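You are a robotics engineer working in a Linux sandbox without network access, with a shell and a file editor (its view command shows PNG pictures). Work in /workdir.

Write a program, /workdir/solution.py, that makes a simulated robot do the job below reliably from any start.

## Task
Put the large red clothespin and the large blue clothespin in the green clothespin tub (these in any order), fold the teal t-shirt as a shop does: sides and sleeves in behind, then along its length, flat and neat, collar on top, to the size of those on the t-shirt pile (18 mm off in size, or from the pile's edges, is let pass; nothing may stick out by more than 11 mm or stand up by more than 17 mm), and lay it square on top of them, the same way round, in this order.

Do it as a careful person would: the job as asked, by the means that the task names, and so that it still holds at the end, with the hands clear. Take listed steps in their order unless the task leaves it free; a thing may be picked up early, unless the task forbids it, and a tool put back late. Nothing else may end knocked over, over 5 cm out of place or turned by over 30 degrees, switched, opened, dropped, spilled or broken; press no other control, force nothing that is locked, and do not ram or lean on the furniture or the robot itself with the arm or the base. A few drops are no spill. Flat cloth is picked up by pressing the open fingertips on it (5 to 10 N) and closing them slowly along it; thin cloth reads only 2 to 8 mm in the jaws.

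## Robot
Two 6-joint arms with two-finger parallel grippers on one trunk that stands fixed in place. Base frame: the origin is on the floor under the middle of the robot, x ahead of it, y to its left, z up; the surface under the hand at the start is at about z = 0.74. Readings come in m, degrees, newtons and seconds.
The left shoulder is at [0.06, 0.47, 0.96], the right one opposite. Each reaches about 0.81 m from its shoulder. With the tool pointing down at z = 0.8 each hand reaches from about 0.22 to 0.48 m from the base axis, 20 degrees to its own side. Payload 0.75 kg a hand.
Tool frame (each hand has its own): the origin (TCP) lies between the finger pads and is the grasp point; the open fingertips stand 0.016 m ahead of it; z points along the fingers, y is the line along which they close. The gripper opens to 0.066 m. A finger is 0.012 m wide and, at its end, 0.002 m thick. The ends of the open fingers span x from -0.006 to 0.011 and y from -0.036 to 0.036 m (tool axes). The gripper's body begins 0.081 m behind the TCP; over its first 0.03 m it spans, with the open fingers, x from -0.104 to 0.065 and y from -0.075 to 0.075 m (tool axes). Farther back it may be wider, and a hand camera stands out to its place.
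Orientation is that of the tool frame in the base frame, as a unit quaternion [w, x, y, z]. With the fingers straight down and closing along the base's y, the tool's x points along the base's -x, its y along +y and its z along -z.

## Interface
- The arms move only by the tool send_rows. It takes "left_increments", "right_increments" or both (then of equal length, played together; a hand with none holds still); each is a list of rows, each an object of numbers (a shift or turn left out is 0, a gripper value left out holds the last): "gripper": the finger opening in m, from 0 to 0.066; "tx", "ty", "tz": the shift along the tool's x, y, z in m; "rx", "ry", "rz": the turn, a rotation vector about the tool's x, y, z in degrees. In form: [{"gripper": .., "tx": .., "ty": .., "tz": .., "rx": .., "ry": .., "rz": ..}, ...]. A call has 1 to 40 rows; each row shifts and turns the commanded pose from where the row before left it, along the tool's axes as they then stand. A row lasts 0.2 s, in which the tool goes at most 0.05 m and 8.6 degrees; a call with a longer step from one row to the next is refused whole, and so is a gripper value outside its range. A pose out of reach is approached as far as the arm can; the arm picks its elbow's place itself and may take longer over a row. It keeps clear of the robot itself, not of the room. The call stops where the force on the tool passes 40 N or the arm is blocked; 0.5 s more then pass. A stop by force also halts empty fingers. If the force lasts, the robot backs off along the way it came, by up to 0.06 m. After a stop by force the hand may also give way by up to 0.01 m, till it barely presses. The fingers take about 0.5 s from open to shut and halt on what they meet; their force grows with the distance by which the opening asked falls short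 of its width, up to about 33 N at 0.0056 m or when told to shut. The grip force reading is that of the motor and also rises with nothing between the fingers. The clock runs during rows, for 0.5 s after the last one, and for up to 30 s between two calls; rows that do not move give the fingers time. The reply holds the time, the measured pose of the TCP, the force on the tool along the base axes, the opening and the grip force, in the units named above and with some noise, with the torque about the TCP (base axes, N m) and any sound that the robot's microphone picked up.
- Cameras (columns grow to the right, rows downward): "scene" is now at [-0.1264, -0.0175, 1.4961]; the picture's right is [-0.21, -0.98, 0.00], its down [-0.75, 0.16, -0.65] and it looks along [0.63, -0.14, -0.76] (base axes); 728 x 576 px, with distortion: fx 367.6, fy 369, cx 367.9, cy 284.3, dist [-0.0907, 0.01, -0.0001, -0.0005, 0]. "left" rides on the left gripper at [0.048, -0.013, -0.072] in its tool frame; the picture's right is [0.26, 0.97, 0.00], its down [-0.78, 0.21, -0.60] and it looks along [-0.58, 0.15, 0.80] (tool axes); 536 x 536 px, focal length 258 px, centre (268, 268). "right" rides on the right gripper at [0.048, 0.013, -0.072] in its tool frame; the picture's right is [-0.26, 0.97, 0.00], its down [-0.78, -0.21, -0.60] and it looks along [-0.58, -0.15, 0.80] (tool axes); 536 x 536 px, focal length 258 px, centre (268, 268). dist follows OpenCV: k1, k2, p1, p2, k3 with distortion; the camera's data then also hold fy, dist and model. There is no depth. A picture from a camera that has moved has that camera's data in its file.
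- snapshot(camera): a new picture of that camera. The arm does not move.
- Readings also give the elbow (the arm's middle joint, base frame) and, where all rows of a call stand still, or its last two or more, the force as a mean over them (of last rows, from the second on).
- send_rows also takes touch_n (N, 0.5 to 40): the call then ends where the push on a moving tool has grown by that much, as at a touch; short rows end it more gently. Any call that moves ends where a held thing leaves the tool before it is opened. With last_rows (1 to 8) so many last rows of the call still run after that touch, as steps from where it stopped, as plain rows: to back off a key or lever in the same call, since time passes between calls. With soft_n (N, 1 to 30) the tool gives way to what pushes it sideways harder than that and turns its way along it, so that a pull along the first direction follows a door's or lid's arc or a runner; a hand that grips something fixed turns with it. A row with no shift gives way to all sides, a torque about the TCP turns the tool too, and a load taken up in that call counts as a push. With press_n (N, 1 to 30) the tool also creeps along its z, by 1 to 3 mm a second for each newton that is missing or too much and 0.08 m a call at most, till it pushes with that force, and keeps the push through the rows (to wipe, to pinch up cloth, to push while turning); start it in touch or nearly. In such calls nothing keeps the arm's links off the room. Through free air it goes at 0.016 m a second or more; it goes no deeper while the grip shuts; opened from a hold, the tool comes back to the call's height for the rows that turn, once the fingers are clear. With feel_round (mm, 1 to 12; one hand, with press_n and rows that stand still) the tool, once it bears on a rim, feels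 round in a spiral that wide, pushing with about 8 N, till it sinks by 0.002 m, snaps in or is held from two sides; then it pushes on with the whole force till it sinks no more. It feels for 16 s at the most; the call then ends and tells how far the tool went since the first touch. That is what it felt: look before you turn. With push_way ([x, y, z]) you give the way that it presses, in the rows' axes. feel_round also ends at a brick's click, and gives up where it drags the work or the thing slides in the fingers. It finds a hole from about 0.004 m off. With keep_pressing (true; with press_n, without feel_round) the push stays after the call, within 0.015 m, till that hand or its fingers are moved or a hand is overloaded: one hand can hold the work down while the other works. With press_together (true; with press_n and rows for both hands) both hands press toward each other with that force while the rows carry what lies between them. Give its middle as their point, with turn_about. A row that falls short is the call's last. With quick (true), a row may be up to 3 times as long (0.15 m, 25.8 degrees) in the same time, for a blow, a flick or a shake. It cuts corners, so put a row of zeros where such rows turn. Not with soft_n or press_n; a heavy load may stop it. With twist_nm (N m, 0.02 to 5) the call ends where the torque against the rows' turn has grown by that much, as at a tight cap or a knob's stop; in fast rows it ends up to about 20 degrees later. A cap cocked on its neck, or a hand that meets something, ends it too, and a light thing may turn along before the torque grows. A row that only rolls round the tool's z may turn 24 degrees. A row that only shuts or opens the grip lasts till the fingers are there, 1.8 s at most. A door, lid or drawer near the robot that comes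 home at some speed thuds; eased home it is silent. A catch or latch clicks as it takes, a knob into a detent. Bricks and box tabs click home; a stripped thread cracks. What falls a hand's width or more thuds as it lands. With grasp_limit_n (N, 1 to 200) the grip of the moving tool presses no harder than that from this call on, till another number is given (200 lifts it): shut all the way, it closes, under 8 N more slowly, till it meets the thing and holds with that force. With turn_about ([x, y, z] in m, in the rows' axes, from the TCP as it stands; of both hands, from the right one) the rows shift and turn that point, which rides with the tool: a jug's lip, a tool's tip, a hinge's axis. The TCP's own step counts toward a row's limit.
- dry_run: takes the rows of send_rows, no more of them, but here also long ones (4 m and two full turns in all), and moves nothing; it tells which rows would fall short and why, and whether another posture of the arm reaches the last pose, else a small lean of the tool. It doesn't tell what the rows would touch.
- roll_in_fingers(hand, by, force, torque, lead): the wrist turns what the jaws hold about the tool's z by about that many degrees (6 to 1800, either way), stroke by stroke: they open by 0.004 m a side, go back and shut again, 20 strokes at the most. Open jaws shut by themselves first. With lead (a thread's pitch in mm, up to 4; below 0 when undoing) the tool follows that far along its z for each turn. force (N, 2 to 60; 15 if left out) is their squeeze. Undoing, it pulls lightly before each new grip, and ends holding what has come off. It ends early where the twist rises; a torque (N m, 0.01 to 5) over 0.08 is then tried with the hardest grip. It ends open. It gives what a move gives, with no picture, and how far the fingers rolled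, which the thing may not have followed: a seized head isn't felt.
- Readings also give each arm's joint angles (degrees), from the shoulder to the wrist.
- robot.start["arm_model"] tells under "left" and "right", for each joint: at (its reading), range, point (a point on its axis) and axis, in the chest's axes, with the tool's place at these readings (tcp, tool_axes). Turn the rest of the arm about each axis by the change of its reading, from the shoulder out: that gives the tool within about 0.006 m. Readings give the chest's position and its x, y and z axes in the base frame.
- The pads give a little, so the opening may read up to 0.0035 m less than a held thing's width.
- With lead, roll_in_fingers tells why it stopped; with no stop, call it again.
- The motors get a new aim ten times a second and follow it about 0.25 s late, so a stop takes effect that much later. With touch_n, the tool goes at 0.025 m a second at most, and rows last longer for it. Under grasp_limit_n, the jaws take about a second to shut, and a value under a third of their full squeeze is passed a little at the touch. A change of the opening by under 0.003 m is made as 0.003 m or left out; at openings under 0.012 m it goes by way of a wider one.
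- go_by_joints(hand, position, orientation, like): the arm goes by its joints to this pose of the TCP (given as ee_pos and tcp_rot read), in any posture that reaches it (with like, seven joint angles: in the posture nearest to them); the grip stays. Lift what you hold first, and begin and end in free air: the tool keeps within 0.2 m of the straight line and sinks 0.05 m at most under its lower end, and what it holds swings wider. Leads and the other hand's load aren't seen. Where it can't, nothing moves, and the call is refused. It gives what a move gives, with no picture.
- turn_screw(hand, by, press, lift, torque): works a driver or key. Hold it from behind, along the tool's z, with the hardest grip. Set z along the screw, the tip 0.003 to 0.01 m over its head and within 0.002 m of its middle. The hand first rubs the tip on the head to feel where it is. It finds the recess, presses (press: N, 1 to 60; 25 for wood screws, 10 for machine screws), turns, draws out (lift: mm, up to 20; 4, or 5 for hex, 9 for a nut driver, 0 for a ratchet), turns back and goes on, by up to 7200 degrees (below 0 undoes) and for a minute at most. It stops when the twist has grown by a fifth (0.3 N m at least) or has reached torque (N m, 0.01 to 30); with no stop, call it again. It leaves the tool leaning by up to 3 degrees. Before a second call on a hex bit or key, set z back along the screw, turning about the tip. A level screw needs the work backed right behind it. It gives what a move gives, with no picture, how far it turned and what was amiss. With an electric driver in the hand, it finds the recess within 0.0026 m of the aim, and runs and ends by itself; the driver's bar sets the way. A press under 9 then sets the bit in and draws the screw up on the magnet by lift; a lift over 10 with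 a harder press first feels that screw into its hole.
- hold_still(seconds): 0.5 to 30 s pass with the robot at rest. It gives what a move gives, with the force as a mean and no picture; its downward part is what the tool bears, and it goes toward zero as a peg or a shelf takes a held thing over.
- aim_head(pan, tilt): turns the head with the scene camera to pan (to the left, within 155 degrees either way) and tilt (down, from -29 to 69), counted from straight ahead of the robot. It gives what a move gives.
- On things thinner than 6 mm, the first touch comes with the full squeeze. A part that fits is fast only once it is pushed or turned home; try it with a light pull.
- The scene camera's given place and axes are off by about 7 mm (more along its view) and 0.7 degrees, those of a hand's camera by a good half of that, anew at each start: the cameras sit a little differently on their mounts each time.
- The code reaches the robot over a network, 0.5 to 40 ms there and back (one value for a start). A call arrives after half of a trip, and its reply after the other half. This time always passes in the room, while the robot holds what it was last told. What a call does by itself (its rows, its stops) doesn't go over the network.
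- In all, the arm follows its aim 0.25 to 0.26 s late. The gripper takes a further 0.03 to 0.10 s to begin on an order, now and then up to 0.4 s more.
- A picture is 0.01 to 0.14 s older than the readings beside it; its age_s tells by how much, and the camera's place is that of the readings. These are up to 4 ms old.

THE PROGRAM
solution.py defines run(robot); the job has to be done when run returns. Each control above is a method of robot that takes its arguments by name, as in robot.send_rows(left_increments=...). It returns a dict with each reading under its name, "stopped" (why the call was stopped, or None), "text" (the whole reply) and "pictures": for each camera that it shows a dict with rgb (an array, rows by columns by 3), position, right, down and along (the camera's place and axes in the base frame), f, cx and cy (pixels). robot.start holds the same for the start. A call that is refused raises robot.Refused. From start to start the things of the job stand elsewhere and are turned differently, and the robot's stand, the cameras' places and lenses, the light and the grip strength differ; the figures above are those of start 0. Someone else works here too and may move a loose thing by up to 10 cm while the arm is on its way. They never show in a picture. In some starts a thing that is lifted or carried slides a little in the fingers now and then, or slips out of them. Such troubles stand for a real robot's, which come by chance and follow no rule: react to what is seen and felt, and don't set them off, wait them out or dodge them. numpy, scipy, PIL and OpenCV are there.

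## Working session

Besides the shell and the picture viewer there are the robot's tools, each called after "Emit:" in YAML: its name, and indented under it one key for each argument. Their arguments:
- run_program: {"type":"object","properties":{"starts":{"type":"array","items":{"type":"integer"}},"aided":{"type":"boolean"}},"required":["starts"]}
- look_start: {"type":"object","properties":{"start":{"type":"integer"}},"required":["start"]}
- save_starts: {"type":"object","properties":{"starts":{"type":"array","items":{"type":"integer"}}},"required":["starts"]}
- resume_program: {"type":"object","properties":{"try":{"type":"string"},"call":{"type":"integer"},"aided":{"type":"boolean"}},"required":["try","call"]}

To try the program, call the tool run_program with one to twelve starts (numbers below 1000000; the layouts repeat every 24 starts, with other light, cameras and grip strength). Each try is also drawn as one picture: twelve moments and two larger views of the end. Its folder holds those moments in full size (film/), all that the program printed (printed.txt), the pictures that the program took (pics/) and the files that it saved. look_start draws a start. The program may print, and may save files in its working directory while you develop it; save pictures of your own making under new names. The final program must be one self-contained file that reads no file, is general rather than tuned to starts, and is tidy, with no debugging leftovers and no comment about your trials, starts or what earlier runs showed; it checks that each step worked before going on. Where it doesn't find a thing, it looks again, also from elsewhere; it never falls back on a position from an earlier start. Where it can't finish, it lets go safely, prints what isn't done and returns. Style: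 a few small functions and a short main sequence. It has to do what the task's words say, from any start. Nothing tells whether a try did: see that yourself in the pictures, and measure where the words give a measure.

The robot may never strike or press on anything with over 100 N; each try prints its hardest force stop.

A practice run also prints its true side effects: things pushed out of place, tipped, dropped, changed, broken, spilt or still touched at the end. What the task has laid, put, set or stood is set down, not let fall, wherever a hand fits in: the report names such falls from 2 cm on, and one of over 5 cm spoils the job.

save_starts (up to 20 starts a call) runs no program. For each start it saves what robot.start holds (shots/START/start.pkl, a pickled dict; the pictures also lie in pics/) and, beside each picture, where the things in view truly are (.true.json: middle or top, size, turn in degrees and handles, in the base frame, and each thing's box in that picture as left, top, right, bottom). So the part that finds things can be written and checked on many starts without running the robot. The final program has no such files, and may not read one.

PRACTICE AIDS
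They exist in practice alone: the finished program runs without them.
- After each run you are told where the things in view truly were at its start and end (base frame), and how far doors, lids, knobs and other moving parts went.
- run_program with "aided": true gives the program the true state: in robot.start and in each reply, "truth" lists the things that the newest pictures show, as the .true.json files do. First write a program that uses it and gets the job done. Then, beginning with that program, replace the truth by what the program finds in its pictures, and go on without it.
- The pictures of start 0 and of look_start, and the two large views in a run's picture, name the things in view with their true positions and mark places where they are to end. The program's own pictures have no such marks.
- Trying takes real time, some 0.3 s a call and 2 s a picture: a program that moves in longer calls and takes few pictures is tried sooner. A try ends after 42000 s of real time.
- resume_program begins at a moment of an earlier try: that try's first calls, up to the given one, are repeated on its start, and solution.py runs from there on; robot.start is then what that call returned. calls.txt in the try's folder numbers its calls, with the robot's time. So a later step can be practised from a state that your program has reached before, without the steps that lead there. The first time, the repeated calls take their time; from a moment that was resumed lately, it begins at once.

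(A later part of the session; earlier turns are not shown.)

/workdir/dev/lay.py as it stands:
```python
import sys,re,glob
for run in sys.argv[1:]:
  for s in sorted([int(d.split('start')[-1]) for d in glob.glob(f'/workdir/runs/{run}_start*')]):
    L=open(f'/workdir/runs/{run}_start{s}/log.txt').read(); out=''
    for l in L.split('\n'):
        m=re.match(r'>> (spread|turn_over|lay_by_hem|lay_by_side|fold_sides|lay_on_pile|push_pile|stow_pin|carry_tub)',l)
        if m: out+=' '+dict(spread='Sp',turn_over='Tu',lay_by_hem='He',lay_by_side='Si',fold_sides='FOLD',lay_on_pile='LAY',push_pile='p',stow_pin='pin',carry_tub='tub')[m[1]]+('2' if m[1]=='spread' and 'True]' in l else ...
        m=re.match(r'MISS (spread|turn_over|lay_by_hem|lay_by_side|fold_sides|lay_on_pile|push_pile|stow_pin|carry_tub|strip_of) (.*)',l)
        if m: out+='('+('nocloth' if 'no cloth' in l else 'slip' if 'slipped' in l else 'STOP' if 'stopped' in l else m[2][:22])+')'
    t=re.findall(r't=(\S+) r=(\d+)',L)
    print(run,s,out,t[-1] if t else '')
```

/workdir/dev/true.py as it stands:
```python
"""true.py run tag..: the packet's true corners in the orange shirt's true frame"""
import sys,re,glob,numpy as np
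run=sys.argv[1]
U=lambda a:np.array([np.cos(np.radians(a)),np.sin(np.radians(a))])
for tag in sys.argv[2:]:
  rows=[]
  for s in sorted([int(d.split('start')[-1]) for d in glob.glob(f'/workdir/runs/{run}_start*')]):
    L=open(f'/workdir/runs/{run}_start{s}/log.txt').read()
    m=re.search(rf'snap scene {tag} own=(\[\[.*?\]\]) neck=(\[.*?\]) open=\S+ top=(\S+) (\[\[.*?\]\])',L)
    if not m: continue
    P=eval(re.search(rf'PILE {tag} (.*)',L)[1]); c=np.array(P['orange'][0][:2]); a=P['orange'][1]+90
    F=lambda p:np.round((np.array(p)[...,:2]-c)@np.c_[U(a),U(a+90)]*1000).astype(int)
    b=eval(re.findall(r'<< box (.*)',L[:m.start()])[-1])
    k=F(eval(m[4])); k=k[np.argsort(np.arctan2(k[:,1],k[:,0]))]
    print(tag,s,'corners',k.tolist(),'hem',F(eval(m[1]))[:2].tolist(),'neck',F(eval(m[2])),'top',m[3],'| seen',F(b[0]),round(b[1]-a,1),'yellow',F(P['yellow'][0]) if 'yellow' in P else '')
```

Emit:
run_program:
  starts: [0,1,3,4,5,6,7,10,15,16,17,23]
  aided: true

```text
start 0: the program ran to its end; ended at 627 s after 286 calls; force stops 0; side effects: none; picture: runs/028_start0/film.png
truly, at the start (base frame, m): large red clothespin middle [0.292, 0.067, 0.748], turned 167.0 degrees; peg tub top [0.553, 0.215, 0.744], turned -64.0 degrees; large blue clothespin middle [0.448, 0.064, 0.748], turned -96.0 degrees; teal t-shirt middle [0.483, -0.173, 0.768], its own corners (two of the hem, then the upper outer ends) [[0.485, -0.216, 0.743], [0.425, -0.2, 0.741], [0.506, -0.033, 0.741], [0.524, -0.251, 0.745]], the middle of its top edge [0.539, -0.223, 0.742], 22% lying open
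truly, at the end (base frame, m): large red clothespin middle [0.526, 0.208, 0.752], turned 108.0 degrees; peg tub top [0.55, 0.217, 0.744], turned -69.0 degrees; large blue clothespin middle [0.554, 0.221, 0.752], turned -69.0 degrees; teal t-shirt middle [0.472, -0.533, 0.792], its own corners (two of the hem, then the upper outer ends) [[0.618, -0.489, 0.793], [0.581, -0.633, 0.786], [0.52, -0.582, 0.793], [0.506, -0.553, 0.787]], the middle of its top edge [0.572, -0.535, 0.787], 28% lying open; folded orange t-shirt middle [0.484, -0.521, 0.771], turned -94.0 degrees; folded yellow t-shirt middle [0.495, -0.525, 0.75], turned -94.0 degrees; red shop towel middle [0.623, 0.676, 0.758], its own corners [[0.579, 0.685, 0.741], [0.543, 0.618, 0.755], [0.661, 0.527, 0.742], [0.641, 0.803, 0.741]], 33% lying open; green clothespin tub middle [0.55, 0.217, 0.76], turned -69.0 degrees

start 1: the program ran to its end; ended at 674 s after 306 calls; force stops 0; side effects: none; picture: runs/028_start1/film.png
truly, at the start (base frame, m): large red clothespin middle [0.439, 0.055, 0.748], turned -58.0 degrees; peg tub top [0.531, 0.215, 0.744], turned -55.0 degrees; large blue clothespin middle [0.288, 0.086, 0.748], turned -112.0 degrees; teal t-shirt middle [0.479, -0.22, 0.768], its own corners (two of the hem, then the upper outer ends) [[0.495, -0.26, 0.743], [0.433, -0.265, 0.741], [0.455, -0.08, 0.741], [0.543, -0.28, 0.745]], the middle of its top edge [0.549, -0.249, 0.742], 22% lying open; green clothespin tub middle [0.531, 0.215, 0.76], turned -55.0 degrees
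truly, at the end (base frame, m): large red clothespin middle [0.528, 0.205, 0.752], turned -66.0 degrees; peg tub top [0.54, 0.209, 0.744], turned -63.0 degrees; large blue clothespin middle [0.556, 0.214, 0.752], turned -66.0 degrees; teal t-shirt middle [0.485, -0.554, 0.794], its own corners (two of the hem, then the upper outer ends) [[0.578, -0.512, 0.8], [0.613, -0.522, 0.795], [0.522, -0.507, 0.792], [0.534, -0.593, 0.805]], the middle of its top edge [0.582, -0.511, 0.808], 26% lying open; folded orange t-shirt middle [0.496, -0.545, 0.771], turned -67.0 degrees; folded yellow t-shirt middle [0.504, -0.543, 0.75], turned -67.0 degrees; red shop towel middle [0.623, 0.677, 0.758], its own corners [[0.579, 0.685, 0.741], [0.543, 0.618, 0.755], [0.661, 0.528, 0.742], [0.64, 0.804, 0.741]], 33% lying open; green clothespin tub middle [0.54, 0.209, 0.76], turned -63.0 degrees

start 3: the program ran to its end; ended at 591 s after 280 calls; force stops 0; side effects: none; picture: runs/028_start3/film.png
truly, at the start (base frame, m): large red clothespin middle [0.242, 0.277, 0.748], turned 79.0 degrees; peg tub top [0.46, 0.087, 0.744], turned -106.0 degrees; large blue clothespin middle [0.314, 0.074, 0.748], turned -57.0 degrees; teal t-shirt middle [0.303, -0.173, 0.768], its own corners (two of the hem, then the upper outer ends) [[0.307, -0.215, 0.743], [0.246, -0.203, 0.741], [0.317, -0.031, 0.741], [0.348, -0.248, 0.745]], the middle of its top edge [0.362, -0.219, 0.742], 22% lying open; green clothespin tub middle [0.46, 0.087, 0.76], turned -106.0 degrees
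truly, at the end (base frame, m): large red clothespin middle [0.446, 0.097, 0.754], turned 78.0 degrees; peg tub top [0.46, 0.093, 0.746], turned -103.0 degrees; large blue clothespin middle [0.468, 0.089, 0.754], turned -99.0 degrees; teal t-shirt middle [0.397, -0.01, 0.749], its own corners (two of the hem, then the upper outer ends) [[0.376, 0.092, 0.76], [0.424, 0.179, 0.741], [0.602, 0.078, 0.742], [0.274, -0.213, 0.76]], the middle of its top edge [0.516, -0.172, 0.742], 59% lying open; folded orange t-shirt middle [0.428, -0.501, 0.771], turned -78.0 degrees; folded yellow t-shirt middle [0.439, -0.491, 0.75], turned -78.0 degrees; red shop towel middle [0.523, 0.676, 0.758], its own corners [[0.479, 0.685, 0.741], [0.443, 0.618, 0.755], [0.561, 0.527, 0.742], [0.541, 0.803, 0.741]], 33% lying open
Not done: the t-shirt (the t-shirt does not come to lie flat)

start 4: the program ran to its end; ended at 744 s after 333 calls; force stops 0; side effects: none; picture: runs/028_start4/film.png
truly, at the start (base frame, m): large red clothespin middle [0.302, 0.197, 0.748], turned -70.0 degrees; peg tub top [0.554, 0.218, 0.744], turned -124.0 degrees; large blue clothespin middle [0.381, 0.116, 0.748], turned -107.0 degrees; teal t-shirt middle [0.47, -0.106, 0.768], its own corners (two of the hem, then the upper outer ends) [[0.484, -0.146, 0.743], [0.422, -0.149, 0.741], [0.45, 0.035, 0.741], [0.532, -0.168, 0.745]], the middle of its top edge [0.538, -0.137, 0.742], 22% lying open; green clothespin tub middle [0.554, 0.218, 0.76], turned -124.0 degrees
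truly, at the end (base frame, m): large red clothespin middle [0.588, 0.183, 0.752], turned 44.0 degrees; peg tub top [0.563, 0.208, 0.744], turned -132.0 degrees; large blue clothespin middle [0.552, 0.215, 0.752], turned 49.0 degrees; teal t-shirt middle [0.427, -0.492, 0.795], its own corners (two of the hem, then the upper outer ends) [[0.552, -0.474, 0.783], [0.55, -0.526, 0.797], [0.482, -0.505, 0.789], [0.461, -0.523, 0.808]], the middle of its top edge [0.533, -0.457, 0.808], 26% lying open; folded orange t-shirt middle [0.45, -0.483, 0.771], turned -78.0 degrees; folded yellow t-shirt middle [0.458, -0.469, 0.75], turned -79.0 degrees; red shop towel middle [0.623, 0.726, 0.758], its own corners [[0.579, 0.735, 0.741], [0.543, 0.668, 0.755], [0.661, 0.577, 0.742], [0.641, 0.853, 0.741]], 33% lying open; green clothespin tub middle [0.563, 0.208, 0.76], turned -132.0 degrees

start 5: the program ran to its end; ended at 637 s after 284 calls; force stops 0; side effects: none; picture: runs/028_start5/film.png
truly, at the start (base frame, m): large red clothespin middle [0.282, 0.29, 0.748], turned 41.0 degrees; peg tub top [0.544, 0.256, 0.744], turned -117.0 degrees; large blue clothespin middle [0.383, 0.234, 0.748], turned 91.0 degrees; teal t-shirt middle [0.474, -0.177, 0.768], its own corners (two of the hem, then the upper outer ends) [[0.494, -0.216, 0.743], [0.433, -0.227, 0.741], [0.435, -0.04, 0.741], [0.544, -0.231, 0.745]], the middle of its top edge [0.546, -0.199, 0.742], 22% lying open; green clothespin tub middle [0.544, 0.256, 0.76], turned -117.0 degrees
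truly, at the end (base frame, m): large red clothespin middle [0.602, 0.232, 0.752], turned 81.0 degrees; peg tub top [0.568, 0.251, 0.744], turned -105.0 degrees; large blue clothespin middle [0.561, 0.26, 0.752], turned -109.0 degrees; teal t-shirt middle [0.486, -0.493, 0.793], its own corners (two of the hem, then the upper outer ends) [[0.604, -0.383, 0.777], [0.611, -0.526, 0.796], [0.549, -0.553, 0.797], [0.526, -0.542, 0.806]], the middle of its top edge [0.591, -0.495, 0.806], 29% lying open; folded orange t-shirt middle [0.491, -0.492, 0.771], turned -83.0 degrees; folded yellow t-shirt middle [0.505, -0.483, 0.75], turned -83.0 degrees; green clothespin tub middle [0.568, 0.251, 0.76], turned -105.0 degrees; red shop towel middle [0.623, 0.726, 0.758], its own corners [[0.579, 0.735, 0.741], [0.543, 0.668, 0.755], [0.661, 0.577, 0.742], [0.641, 0.853, 0.741]], 33% lying open

start 6: the program ran to its end; ended at 676 s after 320 calls; force stops 2, the hardest at 40 N; side effects: none; picture: runs/028_start6/film.png
truly, at the start (base frame, m): large red clothespin middle [0.328, 0.131, 0.748], turned -88.0 degrees; peg tub top [0.586, 0.096, 0.744], turned -123.0 degrees; large blue clothespin middle [0.397, 0.208, 0.748], turned 88.0 degrees; teal t-shirt middle [0.536, -0.2, 0.768], its own corners (two of the hem, then the upper outer ends) [[0.551, -0.24, 0.743], [0.489, -0.244, 0.741], [0.513, -0.059, 0.741], [0.599, -0.261, 0.745]], the middle of its top edge [0.605, -0.229, 0.742], 22% lying open; green clothespin tub middle [0.586, 0.096, 0.76], turned -123.0 degrees
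truly, at the end (base frame, m): large red clothespin middle [0.576, 0.113, 0.755], turned -126.0 degrees; peg tub top [0.59, 0.106, 0.746], turned -122.0 degrees; large blue clothespin middle [0.606, 0.095, 0.754], turned 57.0 degrees; teal t-shirt middle [0.374, 0.015, 0.75], its own corners (two of the hem, then the upper outer ends) [[0.309, -0.207, 0.742], [0.459, -0.166, 0.756], [0.577, 0.12, 0.742], [0.393, 0.046, 0.763]], the middle of its top edge [0.314, 0.231, 0.742], 56% lying open; folded orange t-shirt middle [0.512, -0.585, 0.771], turned -72.0 degrees; folded yellow t-shirt middle [0.536, -0.57, 0.75], turned -72.0 degrees
Not done: the t-shirt (the t-shirt does not come to lie flat)

start 7: the program ran to its end; ended at 385 s after 196 calls; force stops 0; side effects: none; picture: runs/028_start7/film.png
truly, at the start (base frame, m): large red clothespin middle [0.332, 0.145, 0.748], turned -72.0 degrees; peg tub top [0.534, 0.153, 0.744], turned -73.0 degrees; large blue clothespin middle [0.422, 0.123, 0.748], turned -74.0 degrees; teal t-shirt middle [0.521, -0.183, 0.768], its own corners (two of the hem, then the upper outer ends) [[0.517, -0.226, 0.743], [0.46, -0.202, 0.741], [0.564, -0.047, 0.741], [0.551, -0.266, 0.745]], the middle of its top edge [0.57, -0.241, 0.742], 22% lying open; green clothespin tub middle [0.534, 0.153, 0.76], turned -73.0 degrees
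truly, at the end (base frame, m): large red clothespin middle [0.519, 0.146, 0.757], turned -78.0 degrees; peg tub top [0.535, 0.152, 0.748], turned -77.0 degrees; large blue clothespin middle [0.549, 0.156, 0.756], turned -76.0 degrees; teal t-shirt middle [0.417, -0.023, 0.741], its own corners (two of the hem, then the upper outer ends) [[0.503, 0.074, 0.762], [0.273, 0.221, 0.747], [0.261, -0.11, 0.737], [0.677, -0.135, 0.747]], the middle of its top edge [0.42, -0.231, 0.742], 79% lying open; folded orange t-shirt middle [0.572, -0.578, 0.771], turned -74.0 degrees; folded yellow t-shirt middle [0.582, -0.565, 0.75], turned -77.0 degrees
Not done: the t-shirt (the t-shirt does not come to lie flat)

start 10: the program ran to its end; ended at 689 s after 316 calls; force stops 0; side effects: none; picture: runs/028_start10/film.png
truly, at the start (base frame, m): large red clothespin middle [0.302, 0.21, 0.748], turned 15.0 degrees; peg tub top [0.465, 0.265, 0.744], turned -108.0 degrees; large blue clothespin middle [0.263, 0.338, 0.748], turned -114.0 degrees; teal t-shirt middle [0.438, 0.036, 0.768], its own corners (two of the hem, then the upper outer ends) [[0.453, -0.004, 0.743], [0.392, -0.008, 0.741], [0.415, 0.177, 0.741], [0.502, -0.025, 0.745]], the middle of its top edge [0.507, 0.007, 0.742], 22% lying open; green clothespin tub middle [0.465, 0.265, 0.76], turned -108.0 degrees
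truly, at the end (base frame, m): large red clothespin middle [0.456, 0.258, 0.752], turned -122.0 degrees; peg tub top [0.478, 0.248, 0.744], turned -117.0 degrees; large blue clothespin middle [0.48, 0.25, 0.752], turned -119.0 degrees; teal t-shirt middle [0.372, -0.47, 0.794], its own corners (two of the hem, then the upper outer ends) [[0.493, -0.431, 0.783], [0.48, -0.47, 0.8], [0.433, -0.454, 0.792], [0.417, -0.468, 0.807]], the middle of its top edge [0.471, -0.435, 0.81], 27% lying open; folded orange t-shirt middle [0.38, -0.457, 0.771], turned -76.0 degrees; folded yellow t-shirt middle [0.392, -0.449, 0.75], turned -77.0 degrees; green clothespin tub middle [0.478, 0.248, 0.76], turned -117.0 degrees

start 15: the program ran to its end; ended at 434 s after 218 calls; force stops 0; side effects: none; picture: runs/028_start15/film.png
truly, at the start (base frame, m): large red clothespin middle [0.319, 0.225, 0.748], turned 55.0 degrees; peg tub top [0.564, 0.336, 0.744], turned -108.0 degrees; large blue clothespin middle [0.446, 0.231, 0.748], turned -133.0 degrees; teal t-shirt middle [0.472, 0.031, 0.768], its own corners (two of the hem, then the upper outer ends) [[0.46, -0.011, 0.743], [0.408, 0.024, 0.741], [0.54, 0.156, 0.741], [0.485, -0.057, 0.745]], the middle of its top edge [0.509, -0.035, 0.742], 22% lying open; green clothespin tub middle [0.564, 0.336, 0.76], turned -108.0 degrees
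truly, at the end (base frame, m): large red clothespin middle [0.6, 0.324, 0.752], turned -111.0 degrees; peg tub top [0.57, 0.335, 0.744], turned -116.0 degrees; large blue clothespin middle [0.571, 0.351, 0.752], turned -118.0 degrees; teal t-shirt middle [0.425, -0.041, 0.747], its own corners (two of the hem, then the upper outer ends) [[0.292, 0.201, 0.744], [0.552, 0.196, 0.742], [0.646, -0.102, 0.742], [0.364, -0.175, 0.748]], the middle of its top edge [0.422, -0.251, 0.742], 82% lying open; folded orange t-shirt middle [0.399, -0.475, 0.771], turned -74.0 degrees; folded yellow t-shirt middle [0.409, -0.462, 0.75], turned -77.0 degrees; green clothespin tub middle [0.57, 0.335, 0.76], turned -116.0 degrees
Not done: the t-shirt (the t-shirt does not come to lie flat)

start 16: the program ran to its end; ended at 495 s after 247 calls; force stops 0; side effects: none; picture: runs/028_start16/film.png
truly, at the start (base frame, m): large red clothespin middle [0.306, 0.103, 0.748], turned -55.0 degrees; peg tub top [0.532, 0.129, 0.744], turned -114.0 degrees; large blue clothespin middle [0.276, 0.222, 0.748], turned -95.0 degrees; teal t-shirt middle [0.512, -0.122, 0.768], its own corners (two of the hem, then the upper outer ends) [[0.531, -0.161, 0.743], [0.47, -0.171, 0.741], [0.474, 0.015, 0.741], [0.582, -0.176, 0.745]], the middle of its top edge [0.584, -0.144, 0.742], 22% lying open; green clothespin tub middle [0.532, 0.129, 0.76], turned -114.0 degrees
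truly, at the end (base frame, m): large red clothespin middle [0.526, 0.144, 0.755], turned -110.0 degrees; peg tub top [0.539, 0.136, 0.746], turned -110.0 degrees; large blue clothespin middle [0.555, 0.129, 0.753], turned -108.0 degrees; teal t-shirt middle [0.392, -0.009, 0.749], its own corners (two of the hem, then the upper outer ends) [[0.401, -0.203, 0.749], [0.54, -0.166, 0.745], [0.484, 0.166, 0.741], [0.443, 0.006, 0.754]], the middle of its top edge [0.278, 0.169, 0.763], 61% lying open; folded orange t-shirt middle [0.373, -0.54, 0.771], turned -92.0 degrees; folded yellow t-shirt middle [0.381, -0.539, 0.75], turned -92.0 degrees; red shop towel middle [0.623, 0.726, 0.758], its own corners [[0.579, 0.735, 0.741], [0.543, 0.668, 0.755], [0.661, 0.577, 0.742], [0.641, 0.853, 0.741]], 33% lying open
Not done: the t-shirt (the t-shirt does not come to lie flat)

start 17: the program ran to its end; ended at 711 s after 311 calls; force stops 0; side effects: none; picture: runs/028_start17/film.png
truly, at the start (base frame, m): large red clothespin middle [0.462, 0.135, 0.748], turned -122.0 degrees; peg tub top [0.576, 0.312, 0.744], turned -96.0 degrees; large blue clothespin middle [0.405, 0.284, 0.748], turned -122.0 degrees; teal t-shirt middle [0.501, -0.026, 0.768], its own corners (two of the hem, then the upper outer ends) [[0.498, -0.07, 0.743], [0.44, -0.048, 0.741], [0.538, 0.111, 0.741], [0.533, -0.109, 0.745]], the middle of its top edge [0.551, -0.082, 0.742], 22% lying open; green clothespin tub middle [0.576, 0.312, 0.76], turned -96.0 degrees
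truly, at the end (base frame, m): large red clothespin middle [0.575, 0.308, 0.752], turned -102.0 degrees; peg tub top [0.59, 0.304, 0.744], turned -103.0 degrees; large blue clothespin middle [0.603, 0.302, 0.752], turned 77.0 degrees; teal t-shirt middle [0.418, -0.533, 0.794], its own corners (two of the hem, then the upper outer ends) [[0.551, -0.533, 0.786], [0.531, -0.574, 0.801], [0.463, -0.528, 0.787], [0.437, -0.595, 0.803]], the middle of its top edge [0.527, -0.559, 0.802], 26% lying open; folded orange t-shirt middle [0.428, -0.534, 0.771], turned -98.0 degrees; folded yellow t-shirt middle [0.438, -0.541, 0.75], turned -98.0 degrees; green clothespin tub middle [0.59, 0.304, 0.76], turned -103.0 degrees

start 23: the program ran to its end; ended at 677 s after 307 calls; force stops 0; side effects: none; picture: runs/028_start23/film.png
truly, at the start (base frame, m): large red clothespin middle [0.294, 0.342, 0.748], turned 132.0 degrees; peg tub top [0.463, 0.253, 0.744], turned -93.0 degrees; large blue clothespin middle [0.272, 0.241, 0.748], turned -86.0 degrees; teal t-shirt middle [0.488, -0.028, 0.768], its own corners (two of the hem, then the upper outer ends) [[0.483, -0.071, 0.743], [0.426, -0.045, 0.741], [0.535, 0.107, 0.741], [0.515, -0.112, 0.745]], the middle of its top edge [0.535, -0.087, 0.742], 22% lying open; green clothespin tub middle [0.463, 0.253, 0.76], turned -93.0 degrees
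truly, at the end (base frame, m): large red clothespin middle [0.461, 0.258, 0.752], turned 88.0 degrees; peg tub top [0.479, 0.254, 0.744], turned -92.0 degrees; large blue clothespin middle [0.488, 0.255, 0.752], turned -90.0 degrees; teal t-shirt middle [0.464, -0.496, 0.793], its own corners (two of the hem, then the upper outer ends) [[0.599, -0.448, 0.786], [0.573, -0.513, 0.794], [0.509, -0.482, 0.791], [0.511, -0.533, 0.798]], the middle of its top edge [0.584, -0.495, 0.792], 27% lying open; folded orange t-shirt middle [0.475, -0.49, 0.771], turned -90.0 degrees; folded yellow t-shirt middle [0.485, -0.487, 0.75], turned -89.0 degrees; green clothespin tub middle [0.479, 0.254, 0.76], turned -92.0 degrees
```

```bash
cd /workdir && python3 dev/lay.py 028 && python3 dev/true.py 028 end1 end2 end2b; grep -h "stopped" runs/028_start6/log.txt | head
```

```text
028 0  pin pin tub Sp He Si- FOLD p p LAY(forced redo) p p Sp He Si- Si FOLD p p LAY p p tub ('626.9', '7669')
028 1  pin pin tub Sp He Si- FOLD p p LAY(forced redo) p p Sp He Si- Si FOLD p p LAY p p tub ('673.8', '8251')
028 3  pin pin tub Sp He Si- FOLD p p LAY(forced redo) p p Sp Tu Tu Tu Tu He Si- Si Tu tub ('590.8', '7524')
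028 4  pin pin tub Sp He Si- FOLD p p LAY(forced redo) p p p p p Sp Tu Si Tu Tu He Si- Si FOLD p p LAY p p p tub ('743.8', '8332')
028 5  pin pin tub Sp He Si- FOLD p p LAY(forced redo) p p Sp Tu FOLD p p LAY p p tub ('636.7', '7917')
028 6  pin pin tub Sp He Si-(STOP) Si- FOLD p p p p p LAY(forced redo) p p p Sp Tu Tu(STOP) Tu Sp Tu Tu Tu tub ('675.5', '8297')
028 7  pin pin tub Sp He Si- FOLD p(STOP) Sp Tu He Si- Si Tu Tu He Si- tub ('384.7', '4435')
028 10  pin pin tub Sp He Si- FOLD p p LAY(forced redo) p p Sp(nocloth) Sp Tu He Si- Si FOLD p p LAY p p tub(the grip is empty) tub ('689.2', '8054')
028 15  pin pin tub Sp(STOP) Sp Tu Tu Tu(nocloth) Sp Tu Sp Tu Tu Si- Si Si Si tub ('434.2', '5713')
028 16  pin pin tub Sp He Si- FOLD p p LAY(STOP) p p Sp Tu Tu Tu Tu Sp(STOP) Tu Tu tub ('494.8', '6323')
028 17  pin pin tub Sp He Si- FOLD p p LAY(forced redo) p p Sp(nocloth) Sp Tu He Si- Si FOLD p p LAY p p tub ('710.6', '8378')
028 23  pin pin tub Sp He Si- FOLD p p LAY(forced redo) p p Sp Tu He Si- Si FOLD p p LAY p p tub(the grip is empty) tub ('677.4', '7805')
end1 0 corners [[-114, -101], [90, -126], [77, 126], [-111, 96]] hem [[121, 19], [113, -77]] neck [103   0] top 0.811 | seen [-2 -7] 0.1 yellow [ 8 -6]
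end1 1 corners [[-111, -111], [97, -128], [110, 111], [-125, 79]] hem [[119, 77], [123, -47]] neck [106  -3] top 0.814 | seen [-5 -3] 1.1 yellow [10  3]
end1 3 corners [[-116, -102], [84, -138], [127, 117], [-101, 97]] hem [[136, 68], [132, -41]] neck [108 -29] top 0.811 | seen [4 1] 0.1 yellow [ 9 -7]
end1 4 corners [[-129, -87], [90, -126], [128, 97], [-116, 103]] hem [[132, 81], [105, -101]] neck [91 29] top 0.81 | seen [-5  0] -0.0 yellow [10 -1]
end1 5 corners [[-106, -89], [129, -94], [132, 109], [-98, 97]] hem [[133, 61], [134, -36]] neck [119 -17] top 0.812 | seen [7 3] -0.7 yellow [ 8 -5]
end1 6 corners [[2, -77], [223, -151], [259, 68], [69, 103]] hem [[236, -4], [223, -151]] neck [215 -77] top 0.811 | seen [109 -16] -14.6 yellow [26 -1]
end1 10 corners [[-125, -106], [122, -100], [125, 99], [-101, 90]] hem [[133, 69], [124, -81]] neck [100 -28] top 0.815 | seen [-6 -1] 0.1 yellow [10  0]
end1 17 corners [[-110, -89], [127, -103], [128, 107], [-93, 108]] hem [[132, 43], [130, -55]] neck [112 -12] top 0.812 | seen [ 5 -7] 3.0 yellow [11  1]
end1 23 corners [[-110, -90], [114, -104], [119, 101], [-112, 101]] hem [[123, 62], [120, -74]] neck [103  19] top 0.812 | seen [3 2] 0.2 yellow [ 7 -4]
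end2 0 corners [[-114, -101], [88, -125], [77, 126], [-111, 96]] hem [[120, 18], [111, -80]] neck [102  -1] top 0.81 | seen [-2 -7] 0.1 yellow [ 8 -6]
end2 1 corners [[-111, -111], [96, -129], [110, 111], [-125, 79]] hem [[118, 78], [122, -47]] neck [104  -3] top 0.814 | seen [-5 -3] 1.1 yellow [10  3]
end2 3 corners [[-116, -102], [84, -138], [127, 117], [-101, 97]] hem [[136, 68], [132, -41]] neck [108 -29] top 0.811 | seen [4 1] 0.1 yellow [ 9 -7]
end2 4 corners [[-129, -87], [90, -126], [127, 101], [-116, 103]] hem [[131, 84], [105, -102]] neck [90 29] top 0.81 | seen [-5  0] -0.0 yellow [10 -1]
end2 5 corners [[-106, -89], [129, -93], [132, 109], [-98, 97]] hem [[133, 61], [134, -36]] neck [118 -18] top 0.811 | seen [7 3] -0.7 yellow [ 8 -5]
end2 6 corners [[2, -77], [223, -151], [260, 67], [70, 104]] hem [[237, -5], [223, -151]] neck [214 -78] top 0.811 | seen [109 -16] -14.6 yellow [26 -1]
end2 10 corners [[-125, -106], [121, -102], [125, 100], [-101, 90]] hem [[133, 69], [123, -81]] neck [ 96 -29] top 0.815 | seen [-6 -1] 0.1 yellow [10  0]
end2 17 corners [[-110, -90], [124, -106], [128, 107], [-93, 108]] hem [[132, 43], [130, -57]] neck [110 -13] top 0.812 | seen [ 5 -7] 3.0 yellow [11  1]
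end2 23 corners [[-110, -90], [111, -106], [119, 103], [-112, 101]] hem [[123, 64], [119, -75]] neck [103  19] top 0.812 | seen [3 2] 0.2 yellow [ 7 -4]
end2b 0 corners [[-120, -92], [100, -123], [127, 93], [-108, 97]] hem [[132, 41], [105, -103]] neck [90 -6] top 0.818 | seen [-3 -4] 0.3 yellow [11 -5]
end2b 1 corners [[-118, -96], [118, -75], [85, 96], [-122, 92]] hem [[87, -4], [116, -26]] neck [92 -4] top 0.813 | seen [-8 -5] -0.3 yellow [10  3]
end2b 4 corners [[-137, -80], [91, -89], [118, 57], [-125, 102]] hem [[102, -11], [90, -61]] neck [86 10] top 0.82 | seen [-9  0] 0.7 yellow [10 -1]
end2b 5 corners [[-117, -89], [111, -72], [116, 120], [-102, 104]] hem [[125, 95], [115, -47]] neck [ 99 -15] top 0.825 | seen [ 3 -1] -2.4 yellow [ 9 -3]
end2b 10 corners [[-127, -92], [83, -118], [69, 112], [-101, 96]] hem [[116, -1], [94, -35]] neck [92  0] top 0.818 | seen [-3 -4] 0.4 yellow [11 -3]
end2b 17 corners [[-118, -87], [118, -74], [125, 71], [-104, 99]] hem [[121, 19], [108, -25]] neck [101 -10] top 0.813 | seen [ 2 -4] 2.0 yellow [12  0]
end2b 23 corners [[-126, -102], [98, -110], [122, 83], [-114, 90]] hem [[123, 42], [98, -22]] neck [109  -4] top 0.821 | seen [ 0 -1] -0.5 yellow [ 9 -4]
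   !! left hand out of reach, approached as far as the arm can: row 3 (row 3: joint 2 at its end (1 is at the shoulder); short by 0.01 m and 0.0 degrees) | stopped in row 4 (left hand): the force on the tool passed its limit a
MISS pinch stopped in row 4 (left hand): the force on the tool passed its limit at 40 N (the readings are from after the stop); the commanded pose is now the measured one
MISS lay_by_side stopped in row 4 (left hand): the force on the tool passed its limit at 40 N (the readings are from after the stop); the commanded pose is now the measured one
   !! left hand out of reach, approached as far as the arm can: row 2 (row 2: joint 2 at its end (1 is at the shoulder); short by 0.014 m and 0.0 degrees) | stopped in row 3 (left hand): the force on the tool passed its limit 
MISS pinch stopped in row 3 (left hand): the force on the tool passed its limit at 40 N (the readings are from after the stop); the commanded pose is now the measured one
MISS turn_over stopped in row 3 (left hand): the force on the tool passed its limit at 40 N (the readings are from after the stop); the commanded pose is now the measured one
```

```bash
cd /workdir && COLS=6 RES=0.00105 python3 dev/pk.py 028 all end2,end2b
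```

```text
(no output)
```

View /tmp/m.png

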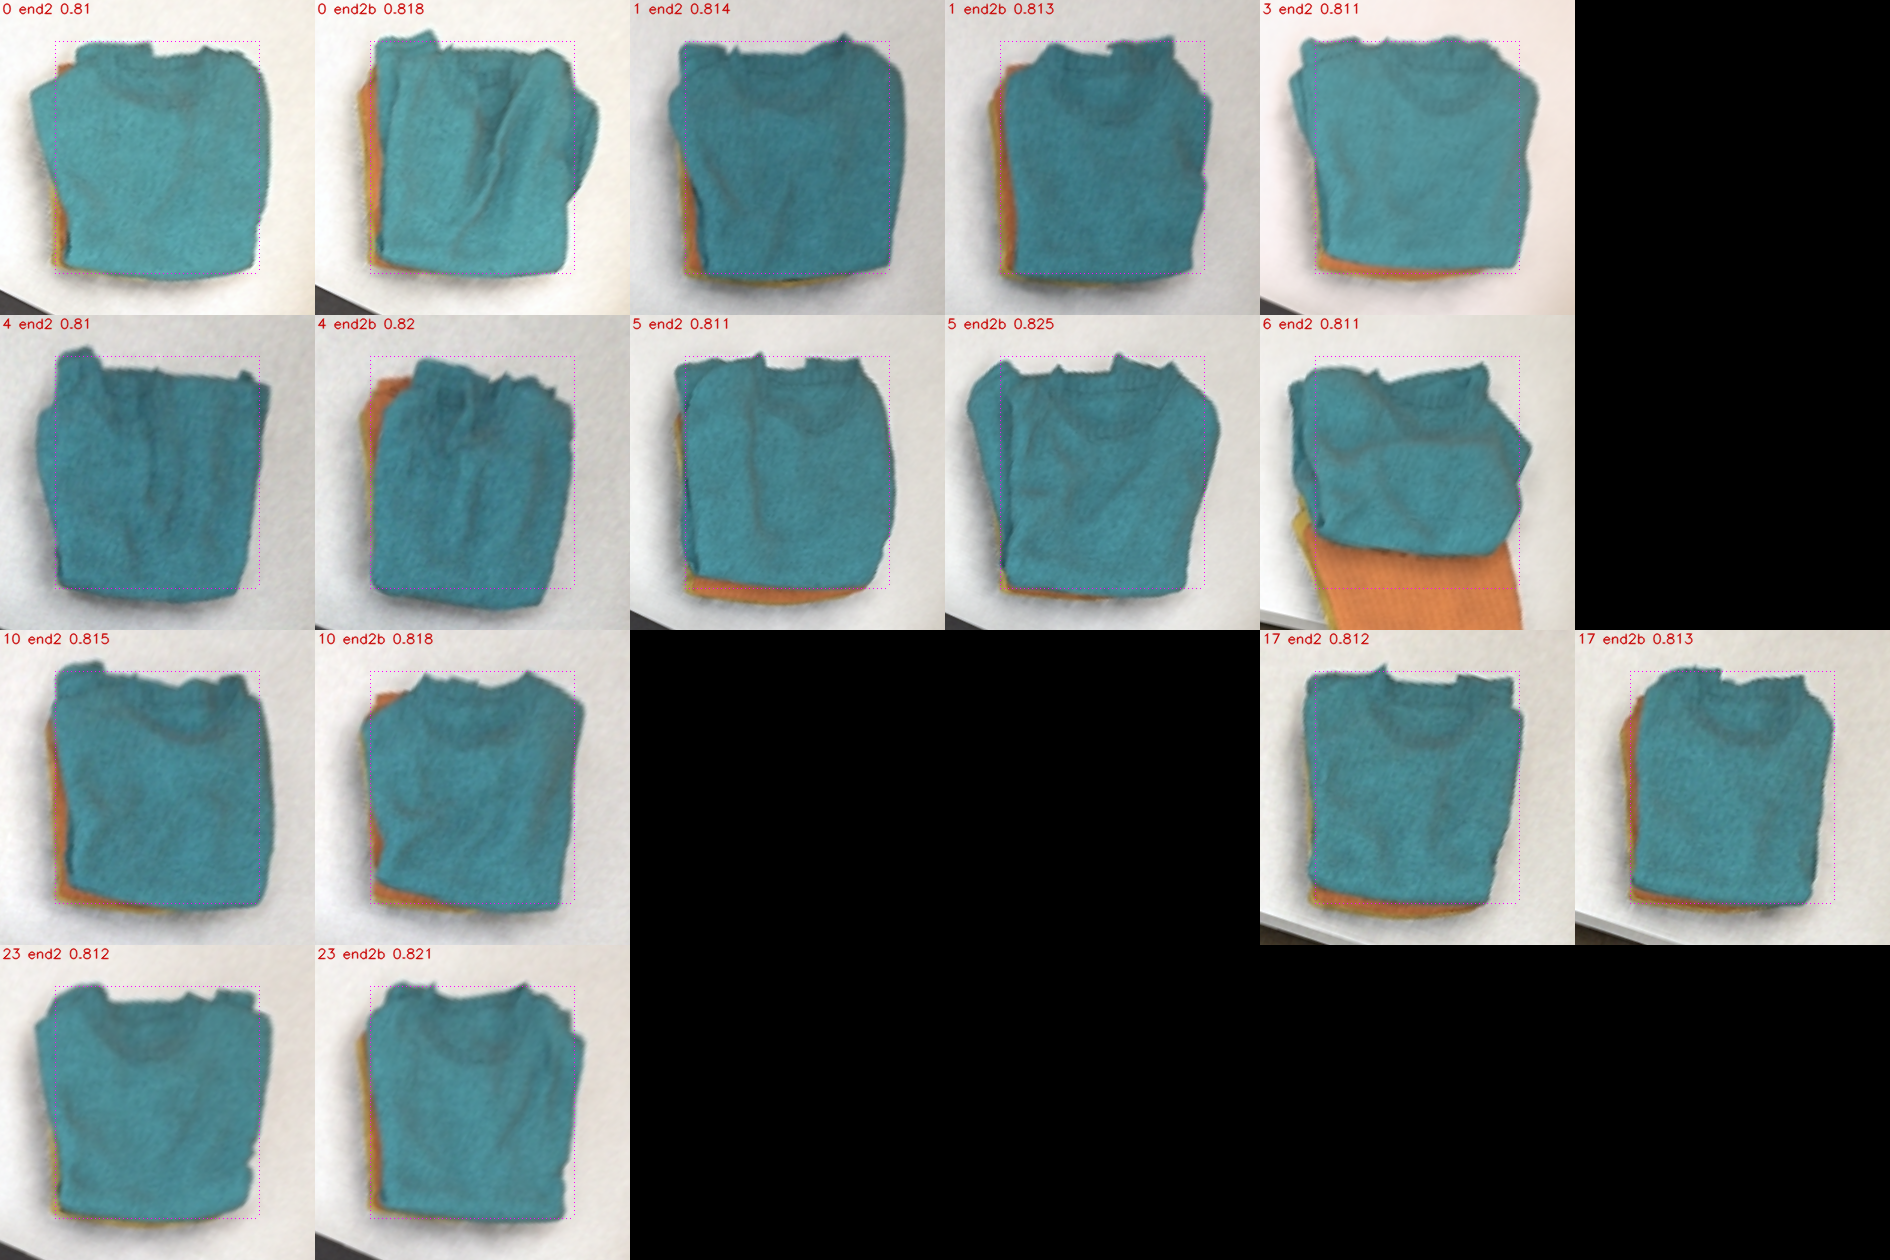

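```bash
cd /workdir && for s in 7 15 16; do echo == $s; grep -n -B4 -A3 "stopped" runs/028_start$s/log.txt | grep -v PILE | cut -c1-330 | head -40; done
```

```text
== 7
178-<< box [[0.567, -0.585, 0.0], 17.103]
179->> push_pile [[[0.567, -0.585, 0.0], 17.103], [[0.487, -0.401, 0.0], 29.993], 15, 0.003]
180-#93 t=167.1 r=1592 r [ 0.613 -0.722  0.818] [107  24  24] err=[  45 -199  -61] F=[13.7, -9.4, -2.7] w=0.0154
181:   !! the right forearm leant on something, up to 11 N | stopped in row 19 (right hand): the arm was blocked; the commanded pose is now the measured one
182:MISS push_pile stopped in row 19 (right hand): the arm was blocked; the commanded pose is now the measured one
183->> put_down []
184-#94 t=168.2 r=1593 r [ 0.615 -0.724  0.778] [107  24  23] err=[ 2 -1 13] F=[-4.4, 3.4, 2.7] w=0.0154
185-#95 t=169.1 r=1594 l [0.329 0.498 0.996] [-1  0 -1] err=[-1 -3 -7] F=[-1.1, -0.6, -2.0] w=0.0348
== 15
84-#51 t=81.7 r=417 r [ 0.474 -0.02   0.76 ] [47  5  6] err=[ 1 11 18] F=[-3.1, -0.7, 9.3] w=0.008
85-<< pinch {'right': [0.473, -0.032, 0.0]}
86-#52 t=83.6 r=467 l [0.391 0.372 0.913] [-45   1  -1] err=[114 162 145] F=[2.1, -2.4, 1.2] w=0.0042
87-#52 t=83.6 r=467 r [ 0.469 -0.038  0.908] [47  6  6] err=[177 173 140] F=[-6.5, -8.2, 1.0] w=0.0
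88:   !! stopped in row 5 (right hand): the held thing left the tool; the commanded pose is now the measured one
89:MISS spread stopped in row 5 (right hand): the held thing left the tool; the commanded pose is now the measured one
90->> put_down []
91-#53 t=84.5 r=486 r [ 0.468 -0.037  0.909] [47  6  6] err=[-1  0 -2] F=[-12.1, -14.2, -2.0] w=0.035
92-#54 t=87.7 r=545 r [ 0.334 -0.495  0.995] [0 0 1] err=[ 5  5 -5] F=[7.1, -1.3, 1.4] w=0.035
== 16
267-   edges lay_on_pile [[-96, 144], [-94, 145]]
268-#134 t=254.1 r=3531 l [ 0.446 -0.149  0.975] [-89  37 -39] err=[  0  -1 -26] F=[3.3, -7.8, 0.9] w=0.0049
269-#134 t=254.1 r=3531 r [ 0.486 -0.282  0.997] [126  -4  70] err=[-1 -1 -1] F=[-0.5, 0.6, 0.5] w=0.0
270:   !! stopped in row 7 (right hand): the held thing left the tool; the commanded pose is now the measured one
271:MISS lay_on_pile stopped in row 7 (right hand): the held thing left the tool; the commanded pose is now the measured one
272->> put_down []
273-#135 t=255.1 r=3549 r [ 0.485 -0.282  0.997] [126  -4  70] err=[ 0  0 -3] F=[-1.4, -0.2, -1.3] w=0.0348
274-#136 t=259.8 r=3630 r [ 0.33  -0.498  1.001] [0 0 1] err=[1 2 1] F=[6.8, -0.2, 1.5] w=0.0348
--
433-<< offset [0.003, 0.005, -0.0]
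434-#215 t=437.2 r=5830 l [0.454 0.206 0.757] [-20   1  -2] err=[ 8 -6 19] F=[-4.3, 3.0, 16.9] w=0.007
435-<< pinch {'left': [0.445, 0.213, 0.0]}
436-#216 t=439.0 r=5853 l [0.439 0.137 0.859] [-20   6  -7] err=[  59 -243   -1] F=[-0.7, 0.9, 0.2] w=0.0
437:   !! stopped in row 4 (left hand): the held thing left the tool; the commanded pose is now the measured one
438:MISS spread stopped in row 4 (left hand): the held thing left the tool; the commanded pose is now the measured one
439->> put_down []
440-#217 t=439.9 r=5854 l [0.438 0.138 0.858] [-20   5  -7] err=[-1  1 -3] F=[-0.6, 0.5, -0.6] w=0.0351
441-#217 t=439.9 r=5854 r [ 0.324 -0.494  0.999] [-1 -1  1] err=[-6  6 -4] F=[-0.7, 0.3, -2.8] w=0.0351
```

```bash
cd /workdir && grep -n -E "box|push_pile|PILE seepile" runs/028_start6/log.txt | cut -c1-250 | head -30; sed -n 170,182p runs/028_start7/log.txt | cut -c1-250; grep -n "^93\|^ *93" runs/028_start7/calls.txt | cut -c1-300; ls runs/028_start7/film; python3 dev/view.py 028 6,7 @seepile0,@seepile1,@seepile2,@seepile3 0.2 0.8 -0.4 0.4 0.0017
```

```text
8:   PILE seepile0 {'orange': [[0.531, -0.591, 0.771], -68.0, 0, [0.761, 0.781]], 'yellow': [[0.539, -0.58, 0.75], -70.0, 0, [0.738, 0.762]]}
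221:   PILE seepile1 {'orange': [[0.531, -0.591, 0.771], -68.0, 0, [0.761, 0.781]], 'yellow': [[0.539, -0.58, 0.75], -70.0, 0, [0.738, 0.762]]}
222:<< box [[0.533, -0.587, 0.0], 22.62]
223:>> push_pile [[[0.533, -0.587, 0.0], 22.62], [[0.463, -0.385, 0.0], 15.926], 15, 0.003]
228:   PILE seepile2 {'orange': [[0.461, -0.411, 0.771], -73.0, 0, [0.761, 0.781]], 'yellow': [[0.471, -0.408, 0.75], -73.0, 0, [0.738, 0.762]]}
229:<< box [[0.463, -0.408, 0.0], 18.083]
230:>> push_pile [[[0.463, -0.408, 0.0], 18.083], [[0.433, -0.296, 0.0], 11.698], 15, 0.003]
234:   PILE seepile3 {'orange': [[0.44, -0.327, 0.771], -79.0, 0, [0.761, 0.781]], 'yellow': [[0.45, -0.324, 0.75], -78.0, 0, [0.738, 0.762]]}
235:<< box [[0.442, -0.325, 0.0], 12.171]
236:>> push_pile [[[0.442, -0.325, 0.0], 12.171], [[0.408, -0.198, 0.0], 17], 15, 0.003]
241:   PILE seepile4 {'orange': [[0.417, -0.237, 0.771], -79.0, 0, [0.761, 0.781]], 'yellow': [[0.428, -0.234, 0.75], -79.0, 0, [0.738, 0.762]]}
242:<< box [[0.418, -0.235, 0.0], 12.171]
243:>> push_pile [[[0.418, -0.235, 0.0], 12.171], [[0.408, -0.198, 0.0], 17], 15, 0.003]
247:   PILE seepile5 {'orange': [[0.416, -0.235, 0.771], -79.0, 0, [0.761, 0.781]], 'yellow': [[0.427, -0.232, 0.75], -79.0, 0, [0.738, 0.762]]}
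248:<< box [[0.418, -0.234, 0.0], 12.407]
249:>> push_pile [[[0.418, -0.234, 0.0], 12.407], [[0.408, -0.198, 0.0], 17], 15, 0.003]
253:   PILE seepile6 {'orange': [[0.416, -0.235, 0.771], -79.0, 0, [0.761, 0.781]], 'yellow': [[0.427, -0.232, 0.75], -79.0, 0, [0.738, 0.762]]}
254:<< box [[0.418, -0.234, 0.0], 12.407]
414:   PILE seepile7 {'orange': [[0.314, -0.269, 0.771], -63.0, 0, [0.761, 0.781]], 'yellow': [[0.338, -0.258, 0.75], -64.0, 0, [0.738, 0.762]]}
415:<< box [[0.316, -0.27, 0.0], 27.553]
417:>> push_pile [[[0.316, -0.27, 0.0], 27.553], [[0.404, -0.42, 0.0], 33.0], 15, 0.003]
427:   PILE seepile8 {'orange': [[0.402, -0.413, 0.771], -61.0, 0, [0.761, 0.781]], 'yellow': [[0.422, -0.398, 0.75], -62.0, 0, [0.738, 0.762]]}
428:<< box [[0.406, -0.412, 0.0], 30.579]
429:>> push_pile [[[0.406, -0.412, 0.0], 30.579], [[0.456, -0.494, 0.0], 33.0], 15, 0.003]
433:   PILE seepile9 {'orange': [[0.446, -0.492, 0.771], -61.0, 0, [0.761, 0.781]], 'yellow': [[0.467, -0.477, 0.75], -62.0, 0, [0.738, 0.762]]}
434:<< box [[0.45, -0.49, 0.0], 30.174]
435:>> push_pile [[[0.45, -0.49, 0.0], 30.174], [[0.533, -0.587, 0.0], 22.62], 15, 0.003]
439:   PILE seepile10 {'orange': [[0.512, -0.585, 0.771], -72.0, 0, [0.761, 0.781]], 'yellow': [[0.536, -0.57, 0.75], -72.0, 0, [0.738, 0.762]]}
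440:<< box [[0.514, -0.58, 0.0], 18.435]
#89 t=160.8 r=1586 r [ 0.335 -0.498  0.998] [0 0 1] err=[ 5  2 -2] F=[6.5, -0.1, 1.8] w=0.0216
#90 snap scene foldontopile0 own=[[0.432, 0.388, 0.742], [0.365, 0.366, 0.742], [0.513, 0.041, 0.741], [0.399, -0.007, 0.746]] neck=[0.491, -0.088, 0.742] open=0.51 top=0.765  [-0.006 -0.006  0.   ]
   PILE foldontopile0 {'orange': [[0.572, -0.578, 0.771], -74.0, 0, [0.761, 0.781]], 'yellow': [[0.582, -0.565, 0.75], -77.0, 0, [0.738, 0.762]]}
   edges strip_of [[-99, 97], [-98, 97]]
<< strip_of ['[..]', -79.242, [0.438, 0.13, 0.0]]
#91 t=162.8 r=1588 r [ 0.598 -0.598  1.109] [ 0 22 -4] err=[ -2   2 -11] F=[-12.8, 3.8, -7.4] w=0.0216
#92 snap scene seepile1 own=[[0.432, 0.388, 0.742], [0.365, 0.366, 0.742], [0.513, 0.041, 0.741], [0.399, -0.007, 0.746]] neck=[0.491, -0.088, 0.742] open=0.51 top=0.765  [-0.006 -0.006  0.   ]
   PILE seepile1 {'orange': [[0.572, -0.578, 0.771], -74.0, 0, [0.761, 0.781]], 'yellow': [[0.582, -0.565, 0.75], -77.0, 0, [0.738, 0.762]]}
<< box [[0.567, -0.585, 0.0], 17.103]
>> push_pile [[[0.567, -0.585, 0.0], 17.103], [[0.487, -0.401, 0.0], 29.993], 15, 0.003]
#93 t=167.1 r=1592 r [ 0.613 -0.722  0.818] [107  24  24] err=[  45 -199  -61] F=[13.7, -9.4, -2.7] w=0.0154
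   !! the right forearm leant on something, up to 11 N | stopped in row 19 (right hand): the arm was blocked; the commanded pose is now the measured one
MISS push_pile stopped in row 19 (right hand): the arm was blocked; the commanded pose is now the measured one
93:93 167.1 s send_rows
00_0s.png
01_26s.png
02_44s.png
03_76s.png
04_119s.png
05_173s.png
06_215s.png
07_270s.png
08_310s.png
09_347s.png
10_368s.png
11_385s.png
```

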